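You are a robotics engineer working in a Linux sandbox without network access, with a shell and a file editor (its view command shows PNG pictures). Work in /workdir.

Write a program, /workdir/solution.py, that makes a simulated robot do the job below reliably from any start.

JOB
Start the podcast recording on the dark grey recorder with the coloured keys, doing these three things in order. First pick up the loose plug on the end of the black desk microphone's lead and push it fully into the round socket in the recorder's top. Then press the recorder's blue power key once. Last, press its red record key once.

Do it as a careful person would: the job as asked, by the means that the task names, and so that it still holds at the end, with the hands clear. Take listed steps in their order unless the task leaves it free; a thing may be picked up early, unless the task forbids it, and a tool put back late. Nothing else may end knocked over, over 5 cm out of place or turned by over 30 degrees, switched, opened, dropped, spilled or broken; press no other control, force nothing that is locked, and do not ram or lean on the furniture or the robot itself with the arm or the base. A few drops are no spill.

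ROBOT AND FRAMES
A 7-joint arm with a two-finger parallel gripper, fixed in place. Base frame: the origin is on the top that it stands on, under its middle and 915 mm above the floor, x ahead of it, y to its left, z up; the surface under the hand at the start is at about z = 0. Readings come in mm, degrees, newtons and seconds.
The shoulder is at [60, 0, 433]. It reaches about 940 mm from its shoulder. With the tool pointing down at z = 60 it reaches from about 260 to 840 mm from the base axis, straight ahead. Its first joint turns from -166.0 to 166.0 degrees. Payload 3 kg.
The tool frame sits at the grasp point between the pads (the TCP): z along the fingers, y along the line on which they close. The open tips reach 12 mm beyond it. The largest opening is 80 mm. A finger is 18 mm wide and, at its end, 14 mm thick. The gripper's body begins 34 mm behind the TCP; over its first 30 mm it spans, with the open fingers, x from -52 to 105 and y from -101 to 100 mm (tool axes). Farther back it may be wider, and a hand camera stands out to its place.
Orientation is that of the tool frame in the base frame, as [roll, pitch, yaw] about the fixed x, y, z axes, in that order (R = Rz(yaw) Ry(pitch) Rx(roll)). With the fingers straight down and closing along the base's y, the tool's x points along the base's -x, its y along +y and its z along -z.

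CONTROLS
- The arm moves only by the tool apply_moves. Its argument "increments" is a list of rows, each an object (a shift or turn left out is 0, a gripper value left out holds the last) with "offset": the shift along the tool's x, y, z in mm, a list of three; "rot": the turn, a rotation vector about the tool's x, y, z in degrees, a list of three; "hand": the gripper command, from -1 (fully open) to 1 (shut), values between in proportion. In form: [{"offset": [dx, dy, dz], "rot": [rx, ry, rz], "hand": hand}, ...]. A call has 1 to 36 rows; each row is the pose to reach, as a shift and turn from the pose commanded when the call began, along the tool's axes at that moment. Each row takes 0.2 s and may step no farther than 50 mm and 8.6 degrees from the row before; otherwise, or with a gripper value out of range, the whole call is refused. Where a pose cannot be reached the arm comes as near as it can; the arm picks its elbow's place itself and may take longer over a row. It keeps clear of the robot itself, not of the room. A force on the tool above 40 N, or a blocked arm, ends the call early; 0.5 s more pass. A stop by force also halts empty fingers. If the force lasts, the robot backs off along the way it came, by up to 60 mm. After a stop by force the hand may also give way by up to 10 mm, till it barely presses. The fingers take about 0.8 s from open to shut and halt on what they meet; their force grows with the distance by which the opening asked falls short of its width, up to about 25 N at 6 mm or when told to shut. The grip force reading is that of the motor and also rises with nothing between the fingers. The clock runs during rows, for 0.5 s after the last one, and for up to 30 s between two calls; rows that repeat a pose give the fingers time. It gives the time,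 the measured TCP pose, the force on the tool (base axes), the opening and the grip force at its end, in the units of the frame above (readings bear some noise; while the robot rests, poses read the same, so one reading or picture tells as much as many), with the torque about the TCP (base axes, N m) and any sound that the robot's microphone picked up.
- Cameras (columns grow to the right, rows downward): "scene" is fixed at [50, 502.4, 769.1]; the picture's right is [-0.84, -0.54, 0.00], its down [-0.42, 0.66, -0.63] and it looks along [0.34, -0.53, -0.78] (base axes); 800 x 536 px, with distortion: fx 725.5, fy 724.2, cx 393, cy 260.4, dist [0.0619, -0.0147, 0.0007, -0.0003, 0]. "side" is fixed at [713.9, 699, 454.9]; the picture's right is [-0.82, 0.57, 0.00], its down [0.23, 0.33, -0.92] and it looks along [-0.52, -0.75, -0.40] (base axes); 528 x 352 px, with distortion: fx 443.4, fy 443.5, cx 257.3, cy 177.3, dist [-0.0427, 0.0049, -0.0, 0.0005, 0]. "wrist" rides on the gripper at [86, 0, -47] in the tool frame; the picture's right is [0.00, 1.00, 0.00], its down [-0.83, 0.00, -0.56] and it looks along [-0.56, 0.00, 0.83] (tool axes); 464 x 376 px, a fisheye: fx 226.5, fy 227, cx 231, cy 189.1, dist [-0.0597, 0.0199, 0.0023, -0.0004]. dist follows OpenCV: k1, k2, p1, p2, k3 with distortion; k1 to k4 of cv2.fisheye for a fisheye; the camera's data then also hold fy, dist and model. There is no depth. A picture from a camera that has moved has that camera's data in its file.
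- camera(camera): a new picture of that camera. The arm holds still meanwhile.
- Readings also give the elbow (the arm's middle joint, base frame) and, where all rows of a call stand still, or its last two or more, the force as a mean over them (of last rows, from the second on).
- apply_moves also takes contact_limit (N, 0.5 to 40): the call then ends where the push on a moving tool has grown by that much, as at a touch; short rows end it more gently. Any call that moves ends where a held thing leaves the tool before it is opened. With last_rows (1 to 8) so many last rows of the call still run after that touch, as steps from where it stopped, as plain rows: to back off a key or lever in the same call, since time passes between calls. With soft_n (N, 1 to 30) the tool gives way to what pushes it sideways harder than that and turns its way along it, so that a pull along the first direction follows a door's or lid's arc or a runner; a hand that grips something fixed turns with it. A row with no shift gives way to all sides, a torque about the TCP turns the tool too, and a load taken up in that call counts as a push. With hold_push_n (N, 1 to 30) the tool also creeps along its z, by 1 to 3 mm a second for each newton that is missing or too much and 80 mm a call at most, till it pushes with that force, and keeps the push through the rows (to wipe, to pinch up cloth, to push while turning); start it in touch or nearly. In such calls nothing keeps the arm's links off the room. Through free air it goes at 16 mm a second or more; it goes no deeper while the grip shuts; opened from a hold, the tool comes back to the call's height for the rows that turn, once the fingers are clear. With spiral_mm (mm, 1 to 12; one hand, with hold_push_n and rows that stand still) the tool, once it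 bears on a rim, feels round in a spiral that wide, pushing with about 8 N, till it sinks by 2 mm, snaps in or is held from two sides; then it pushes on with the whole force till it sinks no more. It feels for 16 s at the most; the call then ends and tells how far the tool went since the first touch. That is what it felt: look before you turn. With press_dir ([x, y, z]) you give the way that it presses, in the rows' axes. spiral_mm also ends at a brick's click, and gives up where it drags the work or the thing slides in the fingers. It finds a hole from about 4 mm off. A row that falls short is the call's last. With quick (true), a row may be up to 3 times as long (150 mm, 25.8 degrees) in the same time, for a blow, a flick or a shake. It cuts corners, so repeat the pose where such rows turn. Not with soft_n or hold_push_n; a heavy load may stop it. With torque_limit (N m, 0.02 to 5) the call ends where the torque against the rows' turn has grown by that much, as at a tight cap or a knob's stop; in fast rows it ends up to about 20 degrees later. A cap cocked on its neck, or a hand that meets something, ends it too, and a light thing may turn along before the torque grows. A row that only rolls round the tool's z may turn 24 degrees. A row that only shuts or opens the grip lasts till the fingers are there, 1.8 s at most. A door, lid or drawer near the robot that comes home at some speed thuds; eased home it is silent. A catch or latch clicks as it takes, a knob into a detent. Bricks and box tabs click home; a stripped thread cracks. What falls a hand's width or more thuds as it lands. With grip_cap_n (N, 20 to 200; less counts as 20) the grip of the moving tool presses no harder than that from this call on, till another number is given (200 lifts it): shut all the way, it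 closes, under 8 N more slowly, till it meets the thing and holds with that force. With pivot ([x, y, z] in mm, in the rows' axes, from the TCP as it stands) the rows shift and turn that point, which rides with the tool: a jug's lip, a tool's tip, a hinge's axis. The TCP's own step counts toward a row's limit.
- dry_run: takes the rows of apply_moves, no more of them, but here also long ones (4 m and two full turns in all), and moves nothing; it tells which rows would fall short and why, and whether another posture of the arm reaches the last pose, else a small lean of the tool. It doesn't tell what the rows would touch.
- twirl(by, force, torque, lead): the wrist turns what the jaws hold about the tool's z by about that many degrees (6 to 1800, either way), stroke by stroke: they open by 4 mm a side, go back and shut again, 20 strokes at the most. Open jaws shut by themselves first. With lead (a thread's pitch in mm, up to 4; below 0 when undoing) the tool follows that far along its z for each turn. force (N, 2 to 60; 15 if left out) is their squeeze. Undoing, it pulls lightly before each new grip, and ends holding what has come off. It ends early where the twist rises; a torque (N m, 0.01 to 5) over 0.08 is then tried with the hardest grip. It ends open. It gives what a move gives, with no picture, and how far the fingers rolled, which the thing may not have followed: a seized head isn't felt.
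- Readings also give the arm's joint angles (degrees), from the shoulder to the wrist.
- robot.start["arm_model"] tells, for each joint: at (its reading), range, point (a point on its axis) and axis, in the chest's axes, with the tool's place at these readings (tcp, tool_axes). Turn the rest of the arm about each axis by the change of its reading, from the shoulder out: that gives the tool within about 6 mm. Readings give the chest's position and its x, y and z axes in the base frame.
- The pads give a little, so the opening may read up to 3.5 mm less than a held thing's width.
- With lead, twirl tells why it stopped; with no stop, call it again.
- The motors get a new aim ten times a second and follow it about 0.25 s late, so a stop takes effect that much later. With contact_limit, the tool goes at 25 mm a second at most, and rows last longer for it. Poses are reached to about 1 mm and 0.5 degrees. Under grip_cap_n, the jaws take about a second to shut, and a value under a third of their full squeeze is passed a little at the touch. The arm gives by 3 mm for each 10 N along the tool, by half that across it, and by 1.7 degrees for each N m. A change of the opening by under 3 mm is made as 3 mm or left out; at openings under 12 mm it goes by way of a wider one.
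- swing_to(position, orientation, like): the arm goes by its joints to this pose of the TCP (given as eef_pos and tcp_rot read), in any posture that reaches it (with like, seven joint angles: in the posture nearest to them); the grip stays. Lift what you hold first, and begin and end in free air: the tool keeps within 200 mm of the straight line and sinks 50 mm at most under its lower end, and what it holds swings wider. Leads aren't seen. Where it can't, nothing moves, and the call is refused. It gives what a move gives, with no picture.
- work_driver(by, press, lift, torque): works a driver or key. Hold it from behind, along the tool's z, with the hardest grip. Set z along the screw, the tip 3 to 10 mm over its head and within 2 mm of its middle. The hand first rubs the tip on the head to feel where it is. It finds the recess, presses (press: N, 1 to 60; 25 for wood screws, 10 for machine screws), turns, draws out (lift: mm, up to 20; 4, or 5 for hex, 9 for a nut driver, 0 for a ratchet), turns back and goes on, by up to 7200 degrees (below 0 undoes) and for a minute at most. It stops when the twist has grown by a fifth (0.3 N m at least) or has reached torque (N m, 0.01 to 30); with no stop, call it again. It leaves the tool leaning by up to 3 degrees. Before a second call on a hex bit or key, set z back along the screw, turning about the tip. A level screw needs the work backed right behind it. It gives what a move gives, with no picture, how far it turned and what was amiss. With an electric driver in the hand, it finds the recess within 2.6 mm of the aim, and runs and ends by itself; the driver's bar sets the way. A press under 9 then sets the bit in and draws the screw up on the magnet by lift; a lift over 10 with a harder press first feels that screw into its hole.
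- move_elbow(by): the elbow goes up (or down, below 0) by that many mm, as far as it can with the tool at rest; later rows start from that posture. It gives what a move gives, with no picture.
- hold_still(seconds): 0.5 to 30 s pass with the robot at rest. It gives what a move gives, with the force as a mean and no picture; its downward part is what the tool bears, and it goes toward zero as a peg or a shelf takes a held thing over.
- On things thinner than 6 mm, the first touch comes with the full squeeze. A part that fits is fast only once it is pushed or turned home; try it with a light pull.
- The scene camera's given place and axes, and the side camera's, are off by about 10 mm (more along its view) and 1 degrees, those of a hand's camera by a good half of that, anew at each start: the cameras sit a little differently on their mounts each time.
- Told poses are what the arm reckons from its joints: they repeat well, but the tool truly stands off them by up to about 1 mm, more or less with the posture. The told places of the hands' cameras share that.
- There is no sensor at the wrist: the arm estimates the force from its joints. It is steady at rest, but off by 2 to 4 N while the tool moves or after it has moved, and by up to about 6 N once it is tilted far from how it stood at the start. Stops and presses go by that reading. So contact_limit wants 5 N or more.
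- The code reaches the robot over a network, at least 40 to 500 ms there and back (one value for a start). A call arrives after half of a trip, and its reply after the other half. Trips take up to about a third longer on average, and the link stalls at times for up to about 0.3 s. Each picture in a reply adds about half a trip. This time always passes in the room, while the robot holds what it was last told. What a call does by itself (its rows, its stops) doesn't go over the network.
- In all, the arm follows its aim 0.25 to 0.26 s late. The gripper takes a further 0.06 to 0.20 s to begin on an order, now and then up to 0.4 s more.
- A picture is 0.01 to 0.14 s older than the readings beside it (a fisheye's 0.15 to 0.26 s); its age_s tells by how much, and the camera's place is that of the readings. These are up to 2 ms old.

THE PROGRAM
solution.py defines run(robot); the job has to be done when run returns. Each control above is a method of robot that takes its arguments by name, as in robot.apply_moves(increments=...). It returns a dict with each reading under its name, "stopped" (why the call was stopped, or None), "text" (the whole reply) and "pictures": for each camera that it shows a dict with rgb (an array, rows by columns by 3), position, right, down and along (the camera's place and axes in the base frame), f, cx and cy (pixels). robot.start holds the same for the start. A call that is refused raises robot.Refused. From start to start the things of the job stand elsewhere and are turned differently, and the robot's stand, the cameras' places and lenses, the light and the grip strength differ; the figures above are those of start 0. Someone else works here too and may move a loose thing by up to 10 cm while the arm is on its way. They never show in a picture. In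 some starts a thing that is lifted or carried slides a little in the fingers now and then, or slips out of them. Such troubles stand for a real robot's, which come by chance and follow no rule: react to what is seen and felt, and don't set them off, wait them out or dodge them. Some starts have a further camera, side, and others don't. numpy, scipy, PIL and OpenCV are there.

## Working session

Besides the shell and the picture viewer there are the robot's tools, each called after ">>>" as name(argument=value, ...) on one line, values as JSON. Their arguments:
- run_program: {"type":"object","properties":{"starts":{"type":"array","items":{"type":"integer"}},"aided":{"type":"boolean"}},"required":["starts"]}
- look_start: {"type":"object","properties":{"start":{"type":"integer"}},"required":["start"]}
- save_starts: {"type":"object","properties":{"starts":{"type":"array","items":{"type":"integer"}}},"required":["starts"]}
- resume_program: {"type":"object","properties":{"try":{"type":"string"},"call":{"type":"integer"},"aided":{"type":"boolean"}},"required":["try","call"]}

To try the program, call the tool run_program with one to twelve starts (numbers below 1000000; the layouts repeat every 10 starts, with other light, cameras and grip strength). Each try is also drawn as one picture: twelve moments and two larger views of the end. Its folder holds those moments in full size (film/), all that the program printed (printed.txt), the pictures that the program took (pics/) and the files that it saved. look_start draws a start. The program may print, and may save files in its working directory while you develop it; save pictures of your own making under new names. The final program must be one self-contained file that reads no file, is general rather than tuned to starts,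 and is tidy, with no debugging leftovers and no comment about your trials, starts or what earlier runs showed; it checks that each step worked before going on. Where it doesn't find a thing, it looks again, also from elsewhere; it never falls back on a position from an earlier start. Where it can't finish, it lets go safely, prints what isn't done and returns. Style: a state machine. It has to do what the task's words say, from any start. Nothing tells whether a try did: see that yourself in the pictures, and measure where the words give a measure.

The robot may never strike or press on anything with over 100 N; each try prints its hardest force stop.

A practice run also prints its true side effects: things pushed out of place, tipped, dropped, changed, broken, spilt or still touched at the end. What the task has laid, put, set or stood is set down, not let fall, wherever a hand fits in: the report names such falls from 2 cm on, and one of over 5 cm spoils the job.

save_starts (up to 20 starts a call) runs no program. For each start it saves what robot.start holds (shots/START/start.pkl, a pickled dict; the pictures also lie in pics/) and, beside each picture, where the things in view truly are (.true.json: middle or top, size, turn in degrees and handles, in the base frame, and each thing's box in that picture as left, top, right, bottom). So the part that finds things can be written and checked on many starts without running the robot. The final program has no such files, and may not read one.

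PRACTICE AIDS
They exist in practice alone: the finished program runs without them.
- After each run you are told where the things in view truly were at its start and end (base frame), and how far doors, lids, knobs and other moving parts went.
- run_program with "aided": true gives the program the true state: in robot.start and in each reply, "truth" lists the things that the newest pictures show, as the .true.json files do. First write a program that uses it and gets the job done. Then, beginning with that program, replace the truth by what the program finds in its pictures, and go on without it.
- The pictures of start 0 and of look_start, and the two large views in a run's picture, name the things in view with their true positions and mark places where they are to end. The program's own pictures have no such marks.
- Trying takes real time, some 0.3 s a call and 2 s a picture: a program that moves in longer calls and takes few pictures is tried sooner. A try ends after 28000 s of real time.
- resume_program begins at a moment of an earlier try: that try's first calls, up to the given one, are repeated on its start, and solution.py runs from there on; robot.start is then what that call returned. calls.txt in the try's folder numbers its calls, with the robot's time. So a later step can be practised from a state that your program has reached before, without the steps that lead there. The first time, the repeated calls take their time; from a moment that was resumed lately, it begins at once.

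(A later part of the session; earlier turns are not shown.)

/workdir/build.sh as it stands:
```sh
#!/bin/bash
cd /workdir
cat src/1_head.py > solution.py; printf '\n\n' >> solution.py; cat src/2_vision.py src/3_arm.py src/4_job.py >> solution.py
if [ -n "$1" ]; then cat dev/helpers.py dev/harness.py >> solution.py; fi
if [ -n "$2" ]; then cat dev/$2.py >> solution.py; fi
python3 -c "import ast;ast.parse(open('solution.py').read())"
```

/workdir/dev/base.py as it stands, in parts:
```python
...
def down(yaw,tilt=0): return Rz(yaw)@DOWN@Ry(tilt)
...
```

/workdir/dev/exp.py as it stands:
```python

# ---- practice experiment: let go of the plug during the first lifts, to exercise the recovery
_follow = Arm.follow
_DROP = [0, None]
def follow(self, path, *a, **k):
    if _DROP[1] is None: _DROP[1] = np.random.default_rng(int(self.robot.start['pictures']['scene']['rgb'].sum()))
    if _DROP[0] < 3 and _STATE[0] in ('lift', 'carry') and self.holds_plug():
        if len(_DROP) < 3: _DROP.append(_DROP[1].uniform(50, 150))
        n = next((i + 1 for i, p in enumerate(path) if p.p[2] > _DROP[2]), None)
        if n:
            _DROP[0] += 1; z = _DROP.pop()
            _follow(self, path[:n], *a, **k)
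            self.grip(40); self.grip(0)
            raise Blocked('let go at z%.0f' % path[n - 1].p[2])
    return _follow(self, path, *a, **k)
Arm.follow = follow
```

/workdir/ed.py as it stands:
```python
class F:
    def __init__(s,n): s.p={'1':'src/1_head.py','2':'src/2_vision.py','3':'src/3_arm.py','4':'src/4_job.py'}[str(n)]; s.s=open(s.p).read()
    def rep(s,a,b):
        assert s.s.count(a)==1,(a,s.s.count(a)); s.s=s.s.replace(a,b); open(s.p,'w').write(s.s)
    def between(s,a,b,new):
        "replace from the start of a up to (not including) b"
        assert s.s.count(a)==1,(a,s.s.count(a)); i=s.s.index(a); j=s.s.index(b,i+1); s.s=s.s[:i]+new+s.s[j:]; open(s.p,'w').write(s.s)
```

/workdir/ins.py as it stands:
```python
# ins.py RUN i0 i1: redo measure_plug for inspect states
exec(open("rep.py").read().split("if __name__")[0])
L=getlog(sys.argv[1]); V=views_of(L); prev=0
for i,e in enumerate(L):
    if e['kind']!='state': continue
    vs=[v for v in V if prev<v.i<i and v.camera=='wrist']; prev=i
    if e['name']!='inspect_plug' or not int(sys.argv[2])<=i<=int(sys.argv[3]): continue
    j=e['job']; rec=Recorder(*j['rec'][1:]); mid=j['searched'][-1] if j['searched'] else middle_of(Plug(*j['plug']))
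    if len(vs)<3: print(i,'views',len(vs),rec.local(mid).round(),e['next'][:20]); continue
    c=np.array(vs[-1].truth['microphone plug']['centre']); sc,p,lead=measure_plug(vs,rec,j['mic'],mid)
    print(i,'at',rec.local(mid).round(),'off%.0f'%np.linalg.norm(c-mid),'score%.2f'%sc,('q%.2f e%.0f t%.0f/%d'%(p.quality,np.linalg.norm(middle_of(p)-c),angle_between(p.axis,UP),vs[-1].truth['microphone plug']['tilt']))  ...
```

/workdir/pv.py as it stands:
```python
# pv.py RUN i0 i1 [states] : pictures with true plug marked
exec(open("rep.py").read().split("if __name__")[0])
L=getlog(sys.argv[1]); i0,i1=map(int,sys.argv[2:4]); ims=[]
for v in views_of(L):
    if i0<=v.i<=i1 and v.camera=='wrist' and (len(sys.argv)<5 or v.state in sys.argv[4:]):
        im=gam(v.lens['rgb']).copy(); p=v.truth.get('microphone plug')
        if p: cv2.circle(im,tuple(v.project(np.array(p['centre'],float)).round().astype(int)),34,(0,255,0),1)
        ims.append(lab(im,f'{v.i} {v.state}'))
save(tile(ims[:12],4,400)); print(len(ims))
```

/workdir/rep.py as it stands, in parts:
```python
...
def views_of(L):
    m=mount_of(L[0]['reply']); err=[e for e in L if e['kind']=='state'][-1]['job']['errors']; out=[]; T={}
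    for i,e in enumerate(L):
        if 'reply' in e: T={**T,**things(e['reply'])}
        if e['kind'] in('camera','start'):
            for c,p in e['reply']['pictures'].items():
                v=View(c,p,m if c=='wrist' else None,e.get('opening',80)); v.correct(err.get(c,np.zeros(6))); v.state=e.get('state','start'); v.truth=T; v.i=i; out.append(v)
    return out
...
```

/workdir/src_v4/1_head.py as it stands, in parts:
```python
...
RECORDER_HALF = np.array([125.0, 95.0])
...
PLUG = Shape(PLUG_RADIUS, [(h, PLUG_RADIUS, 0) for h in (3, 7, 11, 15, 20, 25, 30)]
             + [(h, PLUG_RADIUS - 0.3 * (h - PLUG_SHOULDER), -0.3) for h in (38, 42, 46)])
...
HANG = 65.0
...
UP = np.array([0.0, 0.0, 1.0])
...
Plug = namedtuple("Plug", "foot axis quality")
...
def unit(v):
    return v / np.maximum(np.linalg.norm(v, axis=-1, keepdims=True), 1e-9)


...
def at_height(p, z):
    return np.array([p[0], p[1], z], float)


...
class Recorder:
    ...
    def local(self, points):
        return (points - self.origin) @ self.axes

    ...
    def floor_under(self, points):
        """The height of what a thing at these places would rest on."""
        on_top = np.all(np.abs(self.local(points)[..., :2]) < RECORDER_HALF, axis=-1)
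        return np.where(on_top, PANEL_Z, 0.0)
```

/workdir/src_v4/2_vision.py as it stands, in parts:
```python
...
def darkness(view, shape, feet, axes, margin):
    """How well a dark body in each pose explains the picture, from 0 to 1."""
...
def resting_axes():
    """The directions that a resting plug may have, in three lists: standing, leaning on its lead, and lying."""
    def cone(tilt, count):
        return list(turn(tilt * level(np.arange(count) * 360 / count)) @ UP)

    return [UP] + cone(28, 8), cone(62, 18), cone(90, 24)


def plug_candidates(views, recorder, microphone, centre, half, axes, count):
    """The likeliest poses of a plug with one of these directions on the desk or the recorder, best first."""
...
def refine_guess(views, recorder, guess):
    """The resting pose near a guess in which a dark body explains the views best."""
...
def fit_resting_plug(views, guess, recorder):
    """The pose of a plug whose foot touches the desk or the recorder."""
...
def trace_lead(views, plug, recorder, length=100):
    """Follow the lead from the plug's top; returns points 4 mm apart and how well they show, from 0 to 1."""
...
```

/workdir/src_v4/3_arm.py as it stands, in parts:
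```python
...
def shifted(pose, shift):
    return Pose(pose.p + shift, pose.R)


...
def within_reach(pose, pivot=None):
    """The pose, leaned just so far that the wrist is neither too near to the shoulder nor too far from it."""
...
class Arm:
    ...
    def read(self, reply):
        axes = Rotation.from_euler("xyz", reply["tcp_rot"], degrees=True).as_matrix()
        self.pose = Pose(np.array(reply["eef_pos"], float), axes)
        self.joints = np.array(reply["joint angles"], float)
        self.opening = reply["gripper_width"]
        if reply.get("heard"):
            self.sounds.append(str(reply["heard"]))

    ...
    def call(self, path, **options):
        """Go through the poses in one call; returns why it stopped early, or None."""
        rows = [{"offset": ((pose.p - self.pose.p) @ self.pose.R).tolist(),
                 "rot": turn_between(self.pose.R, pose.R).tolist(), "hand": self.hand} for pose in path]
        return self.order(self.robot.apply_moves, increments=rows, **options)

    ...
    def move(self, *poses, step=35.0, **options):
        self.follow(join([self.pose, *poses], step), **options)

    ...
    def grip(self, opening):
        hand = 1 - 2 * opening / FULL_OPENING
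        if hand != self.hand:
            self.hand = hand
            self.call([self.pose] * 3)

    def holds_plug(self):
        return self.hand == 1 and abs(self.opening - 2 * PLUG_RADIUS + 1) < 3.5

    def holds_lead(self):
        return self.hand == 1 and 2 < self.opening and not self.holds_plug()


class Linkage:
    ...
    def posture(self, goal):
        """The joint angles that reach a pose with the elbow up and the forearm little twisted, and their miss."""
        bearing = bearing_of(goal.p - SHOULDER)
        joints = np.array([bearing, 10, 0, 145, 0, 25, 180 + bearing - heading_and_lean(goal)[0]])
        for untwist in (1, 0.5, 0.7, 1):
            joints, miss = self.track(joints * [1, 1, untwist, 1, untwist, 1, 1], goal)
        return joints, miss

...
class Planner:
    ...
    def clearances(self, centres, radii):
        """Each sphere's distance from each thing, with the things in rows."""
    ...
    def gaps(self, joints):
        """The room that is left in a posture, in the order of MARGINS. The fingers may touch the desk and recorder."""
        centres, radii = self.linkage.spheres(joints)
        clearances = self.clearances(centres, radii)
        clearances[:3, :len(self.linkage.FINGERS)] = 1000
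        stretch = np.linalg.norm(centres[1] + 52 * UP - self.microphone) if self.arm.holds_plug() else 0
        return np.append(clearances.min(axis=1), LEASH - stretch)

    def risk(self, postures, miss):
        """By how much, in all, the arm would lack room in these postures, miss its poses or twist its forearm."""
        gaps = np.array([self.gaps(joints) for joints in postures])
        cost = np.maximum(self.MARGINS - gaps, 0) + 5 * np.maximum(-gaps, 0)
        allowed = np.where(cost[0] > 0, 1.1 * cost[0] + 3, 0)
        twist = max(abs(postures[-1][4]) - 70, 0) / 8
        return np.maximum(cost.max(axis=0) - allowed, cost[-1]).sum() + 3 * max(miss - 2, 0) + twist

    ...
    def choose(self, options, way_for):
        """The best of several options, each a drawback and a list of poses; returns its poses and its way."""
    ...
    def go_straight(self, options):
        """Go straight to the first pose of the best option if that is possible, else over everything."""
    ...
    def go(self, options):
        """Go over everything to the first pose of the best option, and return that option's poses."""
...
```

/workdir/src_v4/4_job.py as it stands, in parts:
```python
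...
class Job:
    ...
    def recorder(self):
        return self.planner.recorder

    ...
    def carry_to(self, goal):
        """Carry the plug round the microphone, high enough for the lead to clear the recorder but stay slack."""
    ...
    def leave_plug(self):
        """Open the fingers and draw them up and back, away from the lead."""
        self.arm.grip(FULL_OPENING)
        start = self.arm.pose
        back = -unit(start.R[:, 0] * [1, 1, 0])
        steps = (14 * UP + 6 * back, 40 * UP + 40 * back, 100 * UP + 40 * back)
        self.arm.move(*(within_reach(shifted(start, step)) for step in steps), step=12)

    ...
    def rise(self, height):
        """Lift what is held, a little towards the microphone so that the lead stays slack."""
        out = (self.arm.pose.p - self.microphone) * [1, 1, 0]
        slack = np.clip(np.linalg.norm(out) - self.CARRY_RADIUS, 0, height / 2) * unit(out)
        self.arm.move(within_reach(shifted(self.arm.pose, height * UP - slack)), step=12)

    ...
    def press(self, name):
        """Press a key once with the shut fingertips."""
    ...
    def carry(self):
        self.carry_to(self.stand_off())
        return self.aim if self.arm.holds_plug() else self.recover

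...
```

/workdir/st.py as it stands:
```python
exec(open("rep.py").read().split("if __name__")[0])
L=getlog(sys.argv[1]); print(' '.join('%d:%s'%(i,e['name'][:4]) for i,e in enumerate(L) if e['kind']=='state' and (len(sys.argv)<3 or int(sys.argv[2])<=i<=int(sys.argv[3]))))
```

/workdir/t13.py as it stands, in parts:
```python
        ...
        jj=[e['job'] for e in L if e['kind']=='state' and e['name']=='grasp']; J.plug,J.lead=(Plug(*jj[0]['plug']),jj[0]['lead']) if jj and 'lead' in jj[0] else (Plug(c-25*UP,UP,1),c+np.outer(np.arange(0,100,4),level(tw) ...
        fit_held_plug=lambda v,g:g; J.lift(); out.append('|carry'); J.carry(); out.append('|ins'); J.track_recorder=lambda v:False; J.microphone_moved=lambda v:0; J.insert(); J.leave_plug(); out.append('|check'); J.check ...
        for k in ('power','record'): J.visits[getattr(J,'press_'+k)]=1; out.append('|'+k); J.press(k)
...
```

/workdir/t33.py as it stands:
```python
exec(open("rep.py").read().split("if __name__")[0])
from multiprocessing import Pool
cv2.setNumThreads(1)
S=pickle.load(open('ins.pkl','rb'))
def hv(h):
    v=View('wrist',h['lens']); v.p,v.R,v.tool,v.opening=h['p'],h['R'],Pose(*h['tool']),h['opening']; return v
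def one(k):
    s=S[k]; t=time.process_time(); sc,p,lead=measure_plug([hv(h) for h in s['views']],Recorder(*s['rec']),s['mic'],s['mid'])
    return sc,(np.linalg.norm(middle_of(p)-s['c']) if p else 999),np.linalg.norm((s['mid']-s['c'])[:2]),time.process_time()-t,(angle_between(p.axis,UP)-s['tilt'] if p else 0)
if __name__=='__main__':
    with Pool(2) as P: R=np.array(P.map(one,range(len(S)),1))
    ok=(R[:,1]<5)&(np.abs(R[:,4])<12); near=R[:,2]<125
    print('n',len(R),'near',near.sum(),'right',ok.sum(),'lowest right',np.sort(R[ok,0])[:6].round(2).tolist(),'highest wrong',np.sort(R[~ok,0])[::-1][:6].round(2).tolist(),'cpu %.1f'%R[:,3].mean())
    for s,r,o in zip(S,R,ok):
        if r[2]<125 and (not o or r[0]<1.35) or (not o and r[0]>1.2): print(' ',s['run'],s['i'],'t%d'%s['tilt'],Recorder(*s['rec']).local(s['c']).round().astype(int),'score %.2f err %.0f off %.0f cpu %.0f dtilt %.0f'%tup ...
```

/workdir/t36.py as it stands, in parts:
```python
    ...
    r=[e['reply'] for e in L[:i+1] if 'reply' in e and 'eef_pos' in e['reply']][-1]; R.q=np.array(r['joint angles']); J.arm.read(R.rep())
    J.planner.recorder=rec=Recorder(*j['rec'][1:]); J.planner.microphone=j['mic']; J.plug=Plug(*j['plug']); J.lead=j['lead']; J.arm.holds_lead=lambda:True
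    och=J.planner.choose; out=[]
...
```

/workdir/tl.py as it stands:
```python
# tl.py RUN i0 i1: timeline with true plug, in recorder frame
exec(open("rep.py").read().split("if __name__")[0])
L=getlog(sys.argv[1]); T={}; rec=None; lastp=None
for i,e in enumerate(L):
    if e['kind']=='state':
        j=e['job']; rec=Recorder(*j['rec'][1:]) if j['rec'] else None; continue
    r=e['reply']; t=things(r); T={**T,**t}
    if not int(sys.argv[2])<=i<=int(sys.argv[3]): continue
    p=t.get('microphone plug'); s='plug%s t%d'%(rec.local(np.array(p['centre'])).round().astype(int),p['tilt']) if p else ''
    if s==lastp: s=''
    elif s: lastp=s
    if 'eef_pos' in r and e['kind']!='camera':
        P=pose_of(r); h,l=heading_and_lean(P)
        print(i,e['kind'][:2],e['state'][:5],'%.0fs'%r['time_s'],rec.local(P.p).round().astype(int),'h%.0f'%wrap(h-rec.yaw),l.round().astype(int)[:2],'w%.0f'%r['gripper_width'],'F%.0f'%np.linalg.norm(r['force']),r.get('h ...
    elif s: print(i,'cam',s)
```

```bash
cd /workdir; python3 tl.py 82 137 156; python3 tl.py 78 138 148;  python3 tl.py 75 361 371; python3 tl.py 58 38 45; python3 pv.py 82 124 170
```

```text
139 ap fetch 177s [ 125 -211  170] h107 [-15  -3] w80 F2   plug[ 180 -239   25] t1
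140 sw fetch 179s [ 141 -223  164] h130 [-12 -16] w80 F2   
141 ap fetch 181s [ 141 -224  164] h130 [-12 -16] w30 F2   
142 ap fetch 183s [ 141 -223   90] h130 [ 0 -9] w30 F2   
143 ap fetch 184s [ 141 -223   90] h130 [ 0 -9] w26 F2   
144 ap fetch 186s [ 142 -223   74] h130 [ 0 -9] w26 F4   
145 ap fetch 187s [ 142 -223   74] h130 [ 0 -9] w4 F4   
146 ap fetch 189s [ 142 -224  140] h130 [-10 -15] w4 F2   plug[ 169 -255   92] t14
147 ap fetch 191s [ 128 -251  208] h131 [-13  -6] w4 F1   plug[ 144 -282  155] t24
148 ap fetch 195s [ -45 -142  163] h84 [ 0 -9] w4 F3   plug[ -47 -179  111] t16
149 ap fetch 198s [ -45 -142   89] h84 [ 0 -9] w4 F2   plug[ -38 -178   38] t8
150 ap fetch 203s [ -46 -142   73] h84 [ 0 -9] w4 F3   plug[ -37 -179   26] t8
151 ap fetch 204s [ -45 -142   72] h84 [ 0 -9] w80 F1   plug[ -37 -180   25] t0
152 ap fetch 208s [ -49 -182  173] h84 [ 0 -9] w80 F2   
154 sw inspe 211s [ -79 -138  170] h-6 [ 0 30] w80 F2   
155 ap inspe 212s [ -79 -138  161] h-6 [ 0 30] w80 F2   
138 ap lift 198s [ -80 -216   75] h89 [ 8 11] w12 F3   plug[ -84 -221   44] t8
139 ap lift 200s [ -80 -216   75] h89 [ 8 11] w40 F3   plug[ -89 -227   26] t7
140 ap lift 202s [ -80 -216   75] h89 [ 8 11] w4 F2   plug[ -86 -228   26] t8
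142 ap recov 204s [ -80 -216   75] h89 [ 8 11] w4 F2   
144 ap set_d 205s [ -97 -227   83] h89 [ 8 11] w4 F4   plug[-104 -237   34] t7
145 ap set_d 209s [ -98 -227   75] h89 [ 9 11] w4 F2  stopped in row 13: the force on the tool plug[-104 -237   26] t7
146 ap set_d 211s [ -97 -226   75] h89 [ 8 11] w80 F2   plug[-107 -235   25] t1
147 ap set_d 214s [ -98 -266  174] h89 [ 8 11] w80 F4   
362 ap lift 546s [ 174 -357   74] h126 [  5 -11] w18 F5   plug[ 176 -361   66] t27
363 ap lift 548s [ 174 -357   74] h126 [  5 -11] w40 F4   plug[ 178 -371   26] t10
364 ap lift 549s [ 174 -357   74] h126 [  5 -11] w5 F4   plug[ 180 -371   26] t10
366 ap recov 551s [ 174 -357   74] h126 [  5 -11] w5 F5   
368 ap set_d 552s [ 170 -376   85] h126 [  5 -11] w5 F2   plug[ 176 -389   37] t9
369 ap set_d 556s [ 169 -376   73] h126 [  5 -11] w5 F5  stopped in row 13: the force on the tool plug[ 175 -390   26] t10
370 ap set_d 558s [ 169 -376   72] h126 [  5 -11] w80 F4   plug[ 173 -389   26] t10
371 ap set_d 561s [ 193 -409  172] h126 [  5 -11] w80 F6   
38 ap grasp 58s [-129 -167   35] h83 [ 5 15] w18 F2   plug[-129 -166   26] t4
40 ap lift 60s [-105 -157   84] h83 [ 5 15] w4 F2   plug[-110 -171   39] t6
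43 ap recov 63s [-105 -157  170] h83 [ 5 15] w4 F1   plug[-111 -171  125] t7
45 ap surve 64s [-105 -157  170] h83 [ 5 15] w79 F1 thud  plug[-130 -200   26] t11
6
```

View /workdir/view/a.png

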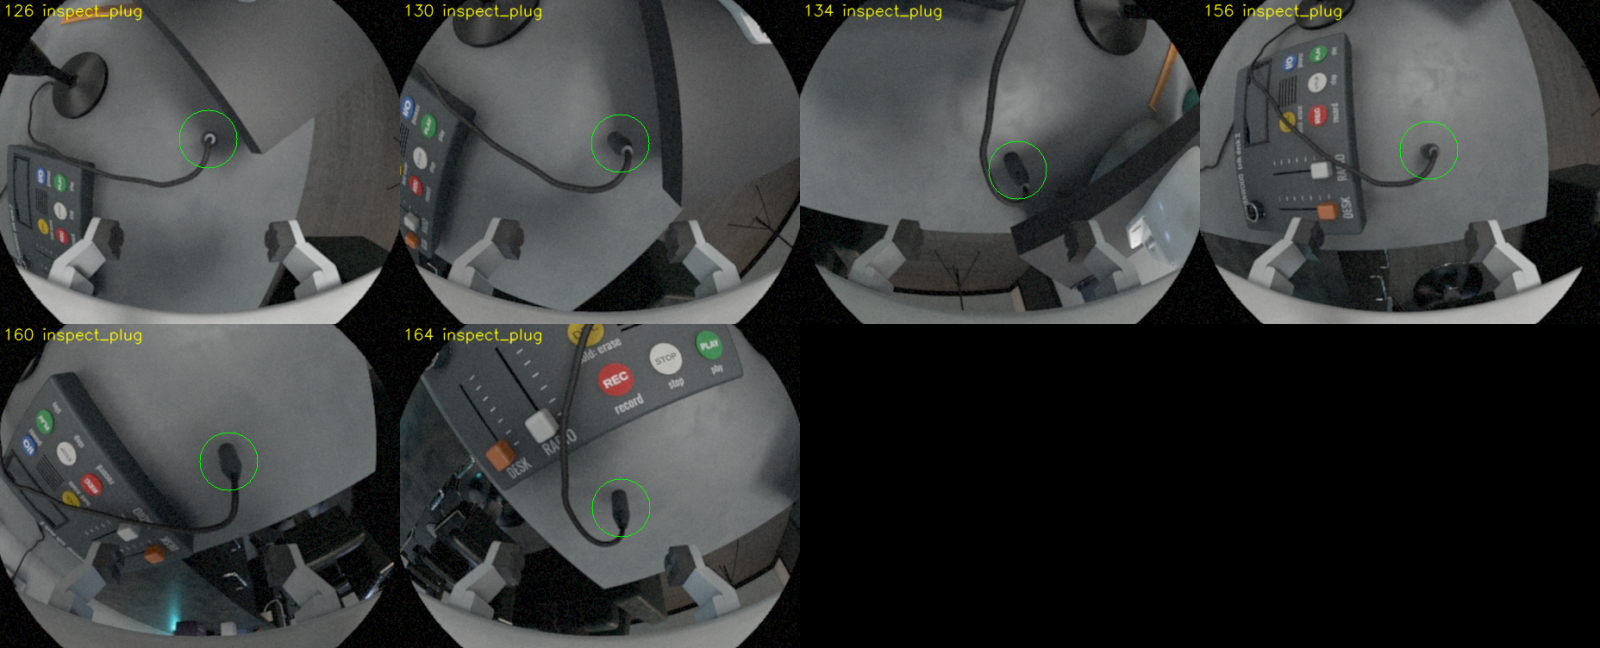

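```bash
cd /workdir; cat > /tmp/e.py <<'EOF'
from ed import F
h=F(1)
h.rep('LEASH = 435.0\n','''# The lead leaves the microphone at its back. It pulls once the plug's top is LEASH away from LEAD_ROOT, which is
# given from the microphone's middle in the recorder's axes.
LEAD_ROOT = (-35, 80, 10)
LEASH = 400.0
''')
a=F(3)
a.rep('''        self.microphone = None

''','''        self.microphone = None
        self.leash = LEASH

''')
a.rep('''        stretch = np.linalg.norm(centres[1] + 52 * UP - self.microphone) if self.arm.holds_plug() else 0
        return np.append(clearances.min(axis=1), LEASH - stretch)
''','''        stretch = 0
        if self.arm.holds_plug() or self.arm.holds_lead():
            stretch = np.linalg.norm(centres[1] + 9 * UP - self.microphone - self.recorder.axes @ LEAD_ROOT)
        return np.append(clearances.min(axis=1), self.leash - stretch)
''')
v=F(2)
v.rep('def trace_lead(views, plug, recorder, length=100):','def trace_lead(views, plug, recorder, length):')
v.between('''    """The plug near a place, if any''','def middle_of','''    """How surely there is a plug near a place, from 0 to 2, and its pose."""
    best = (0.0, None)
    for axes, count in zip(resting_axes(), (2, 3, 5)):
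        for guess in plug_candidates(views, recorder, microphone, centre, 130, axes, count):
            plug = fit_resting_plug(views, refine_guess(views, recorder, guess), recorder)
            score = plug.quality + 0.5 * np.mean([darkness(view, PLUG, plug.foot, plug.axis, 2) for view in views])
            if score + 0.5 > best[0]:
                score += 0.5 * trace_lead(views, plug, recorder, 100)[1]
                best = max(best, (score, plug), key=lambda entry: entry[0])
    return best


''')
j=F(4)
j.rep('score, plug, lead = measure_plug','score, plug = measure_plug')
j.rep('self.plug, self.lead, self.searched = plug, lead, []','self.plug, self.lead, self.searched = plug, trace_lead(views, plug, self.recorder, 180)[0], []')
j.rep('self.lead[-6]','self.lead[20]')
j.between('    def rise(self, height):','    def press(self, name):','''    def slackened(self, pose, rise, most):
        """The pose raised, and brought nearer to the microphone by so much at most, so that the lead stays slack."""
        out = (pose.p - self.microphone) * [1, 1, 0]
        return shifted(pose, rise * UP - np.clip(np.linalg.norm(out) - self.CARRY_RADIUS, 0, most) * unit(out))

    def put_down(self, down):
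        """Bring the hand to the pose in which what it holds rests, or else lower it where it is, and let go."""
        start, over = self.arm.pose, within_reach(shifted(down, 45 * UP))
        with contextlib.suppress(Blocked):
            if np.linalg.norm((down.p - start.p)[:2]) > 45:
                if self.recorder.local(start.p)[1] > -RECORDER_HALF[1] - 20:
                    self.arm.move(within_reach(self.slackened(start, max(140 - start.p[2], 0), 50)), step=12)
                    self.carry_to(over)
                else:
                    self.arm.move(within_reach(self.slackened(start, 30, 15)), step=12)
                    self.planner.go_straight([(0, [over])])
                self.arm.move(shifted(down, 15 * UP), step=10)
        floors = self.recorder.floor_under(np.array([self.arm.pose.p, down.p]))
        drop = (self.arm.pose.p[2] - floors[0]) - (down.p[2] - floors[1]) + 2
        self.arm.call([shifted(self.arm.pose, -share * drop * UP) for share in np.linspace(0, 1, 21)[1:]],
                      contact_limit=7)
        self.leave_plug()

    def put_back(self):
        """Set the plug down about where it was picked up, allowing for how far it has slid out of the fingers."""
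        hang = HANG if self.arm.holds_lead() else -(self.picked_at.R @ self.grip.foot)[2]
        self.put_down(self.slackened(self.picked_at, max(self.plug.foot[2] + hang - self.picked_at.p[2], 0), 15))

''')
j.rep('''        self.rise(50)
''','''        self.arm.move(within_reach(self.slackened(self.arm.pose, 50, 25)), step=12)
''')
j.rep('''        self.misses = 0
        self.grip = Plug(''','''        self.misses, self.planner.leash = 0, LEASH
        self.grip = Plug(''')
j.rep('''        was = at_height(''','''        self.planner.leash = LEASH + 15 - 4 * np.linalg.norm(self.lead - around.p, axis=1).argmin()
        was = at_height(''')
j.rep('range(5, len(self.lead) - 1, 3)','range(5, len(self.lead) - 1, 4)')
EOF
python3 /tmp/e.py
sed -i 's/sc,p,lead=measure_plug/sc,p=measure_plug/' t33.py ins.py
python3 - <<'EOF'
s=open('/workdir/t36.py').read()
s=s.replace("J.lead=j['lead']; J.arm.holds_lead=lambda:True","J.lead=trace_lead([v for v in views_of(L) if v.camera=='wrist' and v.i<i][-3:],J.plug,rec,180)[0]; J.arm.holds_lead=lambda:J.arm.hand==1")
open('/workdir/t36.py','w').write(s)
EOF
python3 st.py 77 120 230; python3 st.py 82 120 140
```

```text
128:gras 131:lift 135:carr 138:reco 151:insp 164:insp 165:gras 166:fetc 168:reco 183:surv 184:find 198:insp 199:gras 200:fetc 202:reco 217:surv 218:find
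122:reco 137:insp 138:gras
```

```bash
cd /workdir; python3 t36.py 77:164 77:198 82:137 74:107 72:177 56:128 77:151 2>&1 | cut -c1-330; python3 t13.py 60 61 52 63 54 55 66 57 58 59 2>&1 | grep -v "^The mic" | sed 's/.*|grasp/grasp/'
```

```text
77:164 [  89. -258.   23.] none of 1 (0s) | ->fetch | [ 146 -171   16] h-83 lean37 risk24 (0s) | none of 42 (2s) | NoWay('there is no free way')
77:198 [  88. -258.   22.] none of 1 (0s) | ->fetch | [ 143 -160   16] h-81 lean31 risk26 (0s) | none of 42 (2s) | NoWay('there is no free way')
82:137 [ 179. -239.   26.] none of 0 (0s) | ->fetch | [ 146 -227   77] h140 lean16 risk0 (0s) | [ -27 -144   77] h65 lean16 risk2 (0s) | [ -27 -144  122] h65 lean16 risk0 (0s)
74:107 [ 178. -204.   18.] none of 0 (0s) | ->fetch | [ 145 -246   23] h3 lean36 risk0 (0s) | [  60 -225   23] h7 lean36 risk0 (1s) | [  60 -225   68] h7 lean36 risk0 (0s)
72:177 [ 140. -210.   10.] none of 0 (0s) | ->fetch | [ 136 -164   63] h113 lean7 risk0 (1s) | [  46 -136   63] h87 lean7 risk3 (0s) | [  46 -136  108] h87 lean7 risk0 (0s)
56:128 [-103.  111.    9.] none of 0 (0s) | ->fetch | [-124   57   58] h-37 lean21 risk0 (0s) | none of 42 (2s) | NoWay('there is no free way')
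77:151 [  66. -244.   22.] [  72 -246   27] h-23 lean36 risk4 (0s) | ->lift
grasp 0/0 pitch15 lih43 h-39 q5 25 |carry 0/0 |ins 0/0 |check 0/0 |power 0/2 |record 0/0 0/0
grasp 0/0 pitch15 lih52 h-20 q5 32 |carry 0/0 |ins 0/0 |check 0/0 |power 2/0 |record 0/0 0/0
grasp 5/0 pitch-5 lih-38 h-178 q5 3 |carry 5/0 |ins 0/0 |check 0/0 |power 2/0 |record 0/0 0/0
grasp 0/0 pitch15 lih-21 h70 q5 -6 |carry 0/5 |ins 0/0 |check 0/0 |power 2/0 |record 0/0 0/0
grasp 2/0 pitch5 lih-57 h177 q5 -3 |carry 5/0 |ins 0/0 |check 0/0 |power 2/0 |record 0/0 0/0
grasp 0/0 pitch15 lih-50 h139 q5 -19 |carry 5/0 |ins 0/0 |check 0/0 |power 2/0 |record 0/0 0/0
grasp 2/0 pitch5 lih-53 h124 q5 -29 |carry 5/0 |ins 0/0 |check 0/0 |power 0/2 |record 0/0 0/0
grasp 2/0 pitch25 lih46 h-27 q5 22 |carry 0/0 |ins 0/0 |check 0/0 |power 2/0 |record 0/0 0/0
grasp 0/0 pitch15 lih-45 h83 q5 -36 |carry 5/0 |ins 0/0 |check 0/0 |power 5/0 |record 0/0 0/0
grasp 0/0 pitch15 lih51 h-49 q5 8 |carry 0/0 |ins 0/0 |check 0/0 |power 2/0 |record 0/0 0/0
```

```bash
cd /workdir; cat > /tmp/e.py <<'EOF'
from ed import F
a=F(3)
a.rep('MARGINS = np.array([4, 4, 8, 15, 15, 15, 35, 20])','MARGINS = np.array([4, 4, 8, 15, 15, 15, 35, 5])')
a.rep('''    def straight_way(self, poses):''','''    def any_way(self, poses):
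        """The risk of being at the last of the poses, however the arm gets there."""
        joints, miss = self.linkage.posture(poses[-1])
        return self.risk([joints], miss), None

    def straight_way(self, poses):''')
j=F(4)
j.rep('self.planner.choose(options, self.planner.high_way)','self.planner.choose(options, self.planner.any_way)')
EOF
python3 /tmp/e.py;  python3 t36.py 77:164 77:198 82:137 74:107 72:177 56:128 2>&1 | cut -c1-330; python3 t13.py 60 61 52 63 54 55 66 57 58 59 2>&1 | grep -v "^The mic" | sed 's/.*|carry/carry/;s/|ins.*//' | tr '\n' ' '
```

```text
77:164 [  89. -258.   23.] none of 1 (0s) | ->fetch | [ 146 -171   16] h-83 lean37 risk24 (0s) | [  53 -168   16] h-103 lean37 risk25 (0s) | [  53 -168   61] h-103 lean37 risk1 (0s)
77:198 [  88. -258.   22.] none of 1 (0s) | ->fetch | [ 143 -160   16] h-81 lean31 risk26 (0s) | none of 42 (0s) | NoWay('there is no free way')
82:137 [ 179. -239.   26.] none of 0 (0s) | ->fetch | [ 146 -227   77] h140 lean16 risk0 (0s) | [ -45 -148   77] h95 lean16 risk0 (0s) | [ -45 -148  122] h95 lean16 risk0 (0s)
74:107 [ 178. -204.   18.] none of 0 (0s) | ->fetch | [ 145 -246   23] h3 lean36 risk0 (0s) | [ -19 -252   23] h-25 lean36 risk1 (0s) | [ -19 -252   68] h-25 lean36 risk18 (0s)
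72:177 [ 140. -210.   10.] none of 0 (0s) | ->fetch | [ 136 -164   63] h113 lean7 risk0 (1s) | [  -9 -139   63] h81 lean7 risk0 (0s) | [  -9 -139  108] h81 lean7 risk0 (0s)
56:128 [-103.  111.    9.] none of 0 (0s) | ->fetch | [-124   57   58] h-37 lean21 risk0 (0s) | [   3 -229   15] h19 lean21 risk0 (0s) | [   3 -229   60] h19 lean21 risk0 (0s)
carry 0/0  carry 0/0  carry 5/0  carry 0/5  carry 5/0  carry 5/0  carry 5/0  carry 0/0  carry 5/0  carry 0/0  
```

```bash
cd /workdir; cat > t37.py <<'EOF'
src=open('t13.py').read()
src=src.replace("out.append('|carry'); J.carry()","""out.append('|carry'); og=J.planner.risk
        def rk(post,miss):
            g=np.array([J.planner.gaps(q) for q in post]); print('   ',g.min(axis=0).round(),'first',g[0,-1].round(),'miss%.0f'%miss,'risk%.0f'%og(post,miss)); return og(post,miss)
        J.planner.risk=rk; J.carry(); J.planner.risk=og""")
exec(src)
EOF
python3 t37.py 52 55 58 | grep "^  "
```

```text
    [109.  69.  88.  52.  63.   5. 105.  26.] first 114.0 miss1 risk10
    [109.  69.  88.  52.  66.   5. 105.  46.] first 114.0 miss1 risk10
    [109.  69.  88.  52.  65. -12. 105.   2.] first 114.0 miss1 risk88
    [109.  69.  88.  52.  64.  21.  81.  48.] first 114.0 miss1 risk0
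    [109.  69.  88.  52.  64.  21.  81.  48.] first 114.0 miss1 risk0
    [106.  98.  88. 124. 131.   5. 110.  -2.] first -2.0 miss1 risk10
    [106.  98.  88. 124. 133.   5. 110.  -2.] first -2.0 miss1 risk10
    [106.  98.  88. 124. 137. -12. 125.  -2.] first -2.0 miss1 risk85
    [106.  98.  88. 124. 125.  21.  81.  -2.] first -2.0 miss0 risk0
    [106.  98.  88. 124. 125.  21.  81.  -2.] first -2.0 miss0 risk0
    [104.  87.  81. 111.  75.   4. 112.  29.] first 29.0 miss1 risk11
    [104.  87.  81. 105.  78.   4. 112.  29.] first 29.0 miss1 risk11
    [104.  87.  81. 115.  96. -13. 129.  22.] first 29.0 miss1 risk96
    [104.  87.  81. 106.  64.  20.  83.  29.] first 29.0 miss1 risk0
    [104.  87.  81. 106.  64.  20.  83.  29.] first 29.0 miss1 risk0
```

```bash
cd /workdir; sed -i 's/15, 15, 15, 35, 5\])/15, 15, 15, 35, 15])/' src/3_arm.py; sed -i 's/uniform(50, 150)/uniform(40, 115)/; s/_DROP\[0\] < 3/_DROP[0] < 4/' dev/exp.py; ./build.sh dev exp; rm -r src_v4; cp -r src src_v4
```

```text
(no output)
```

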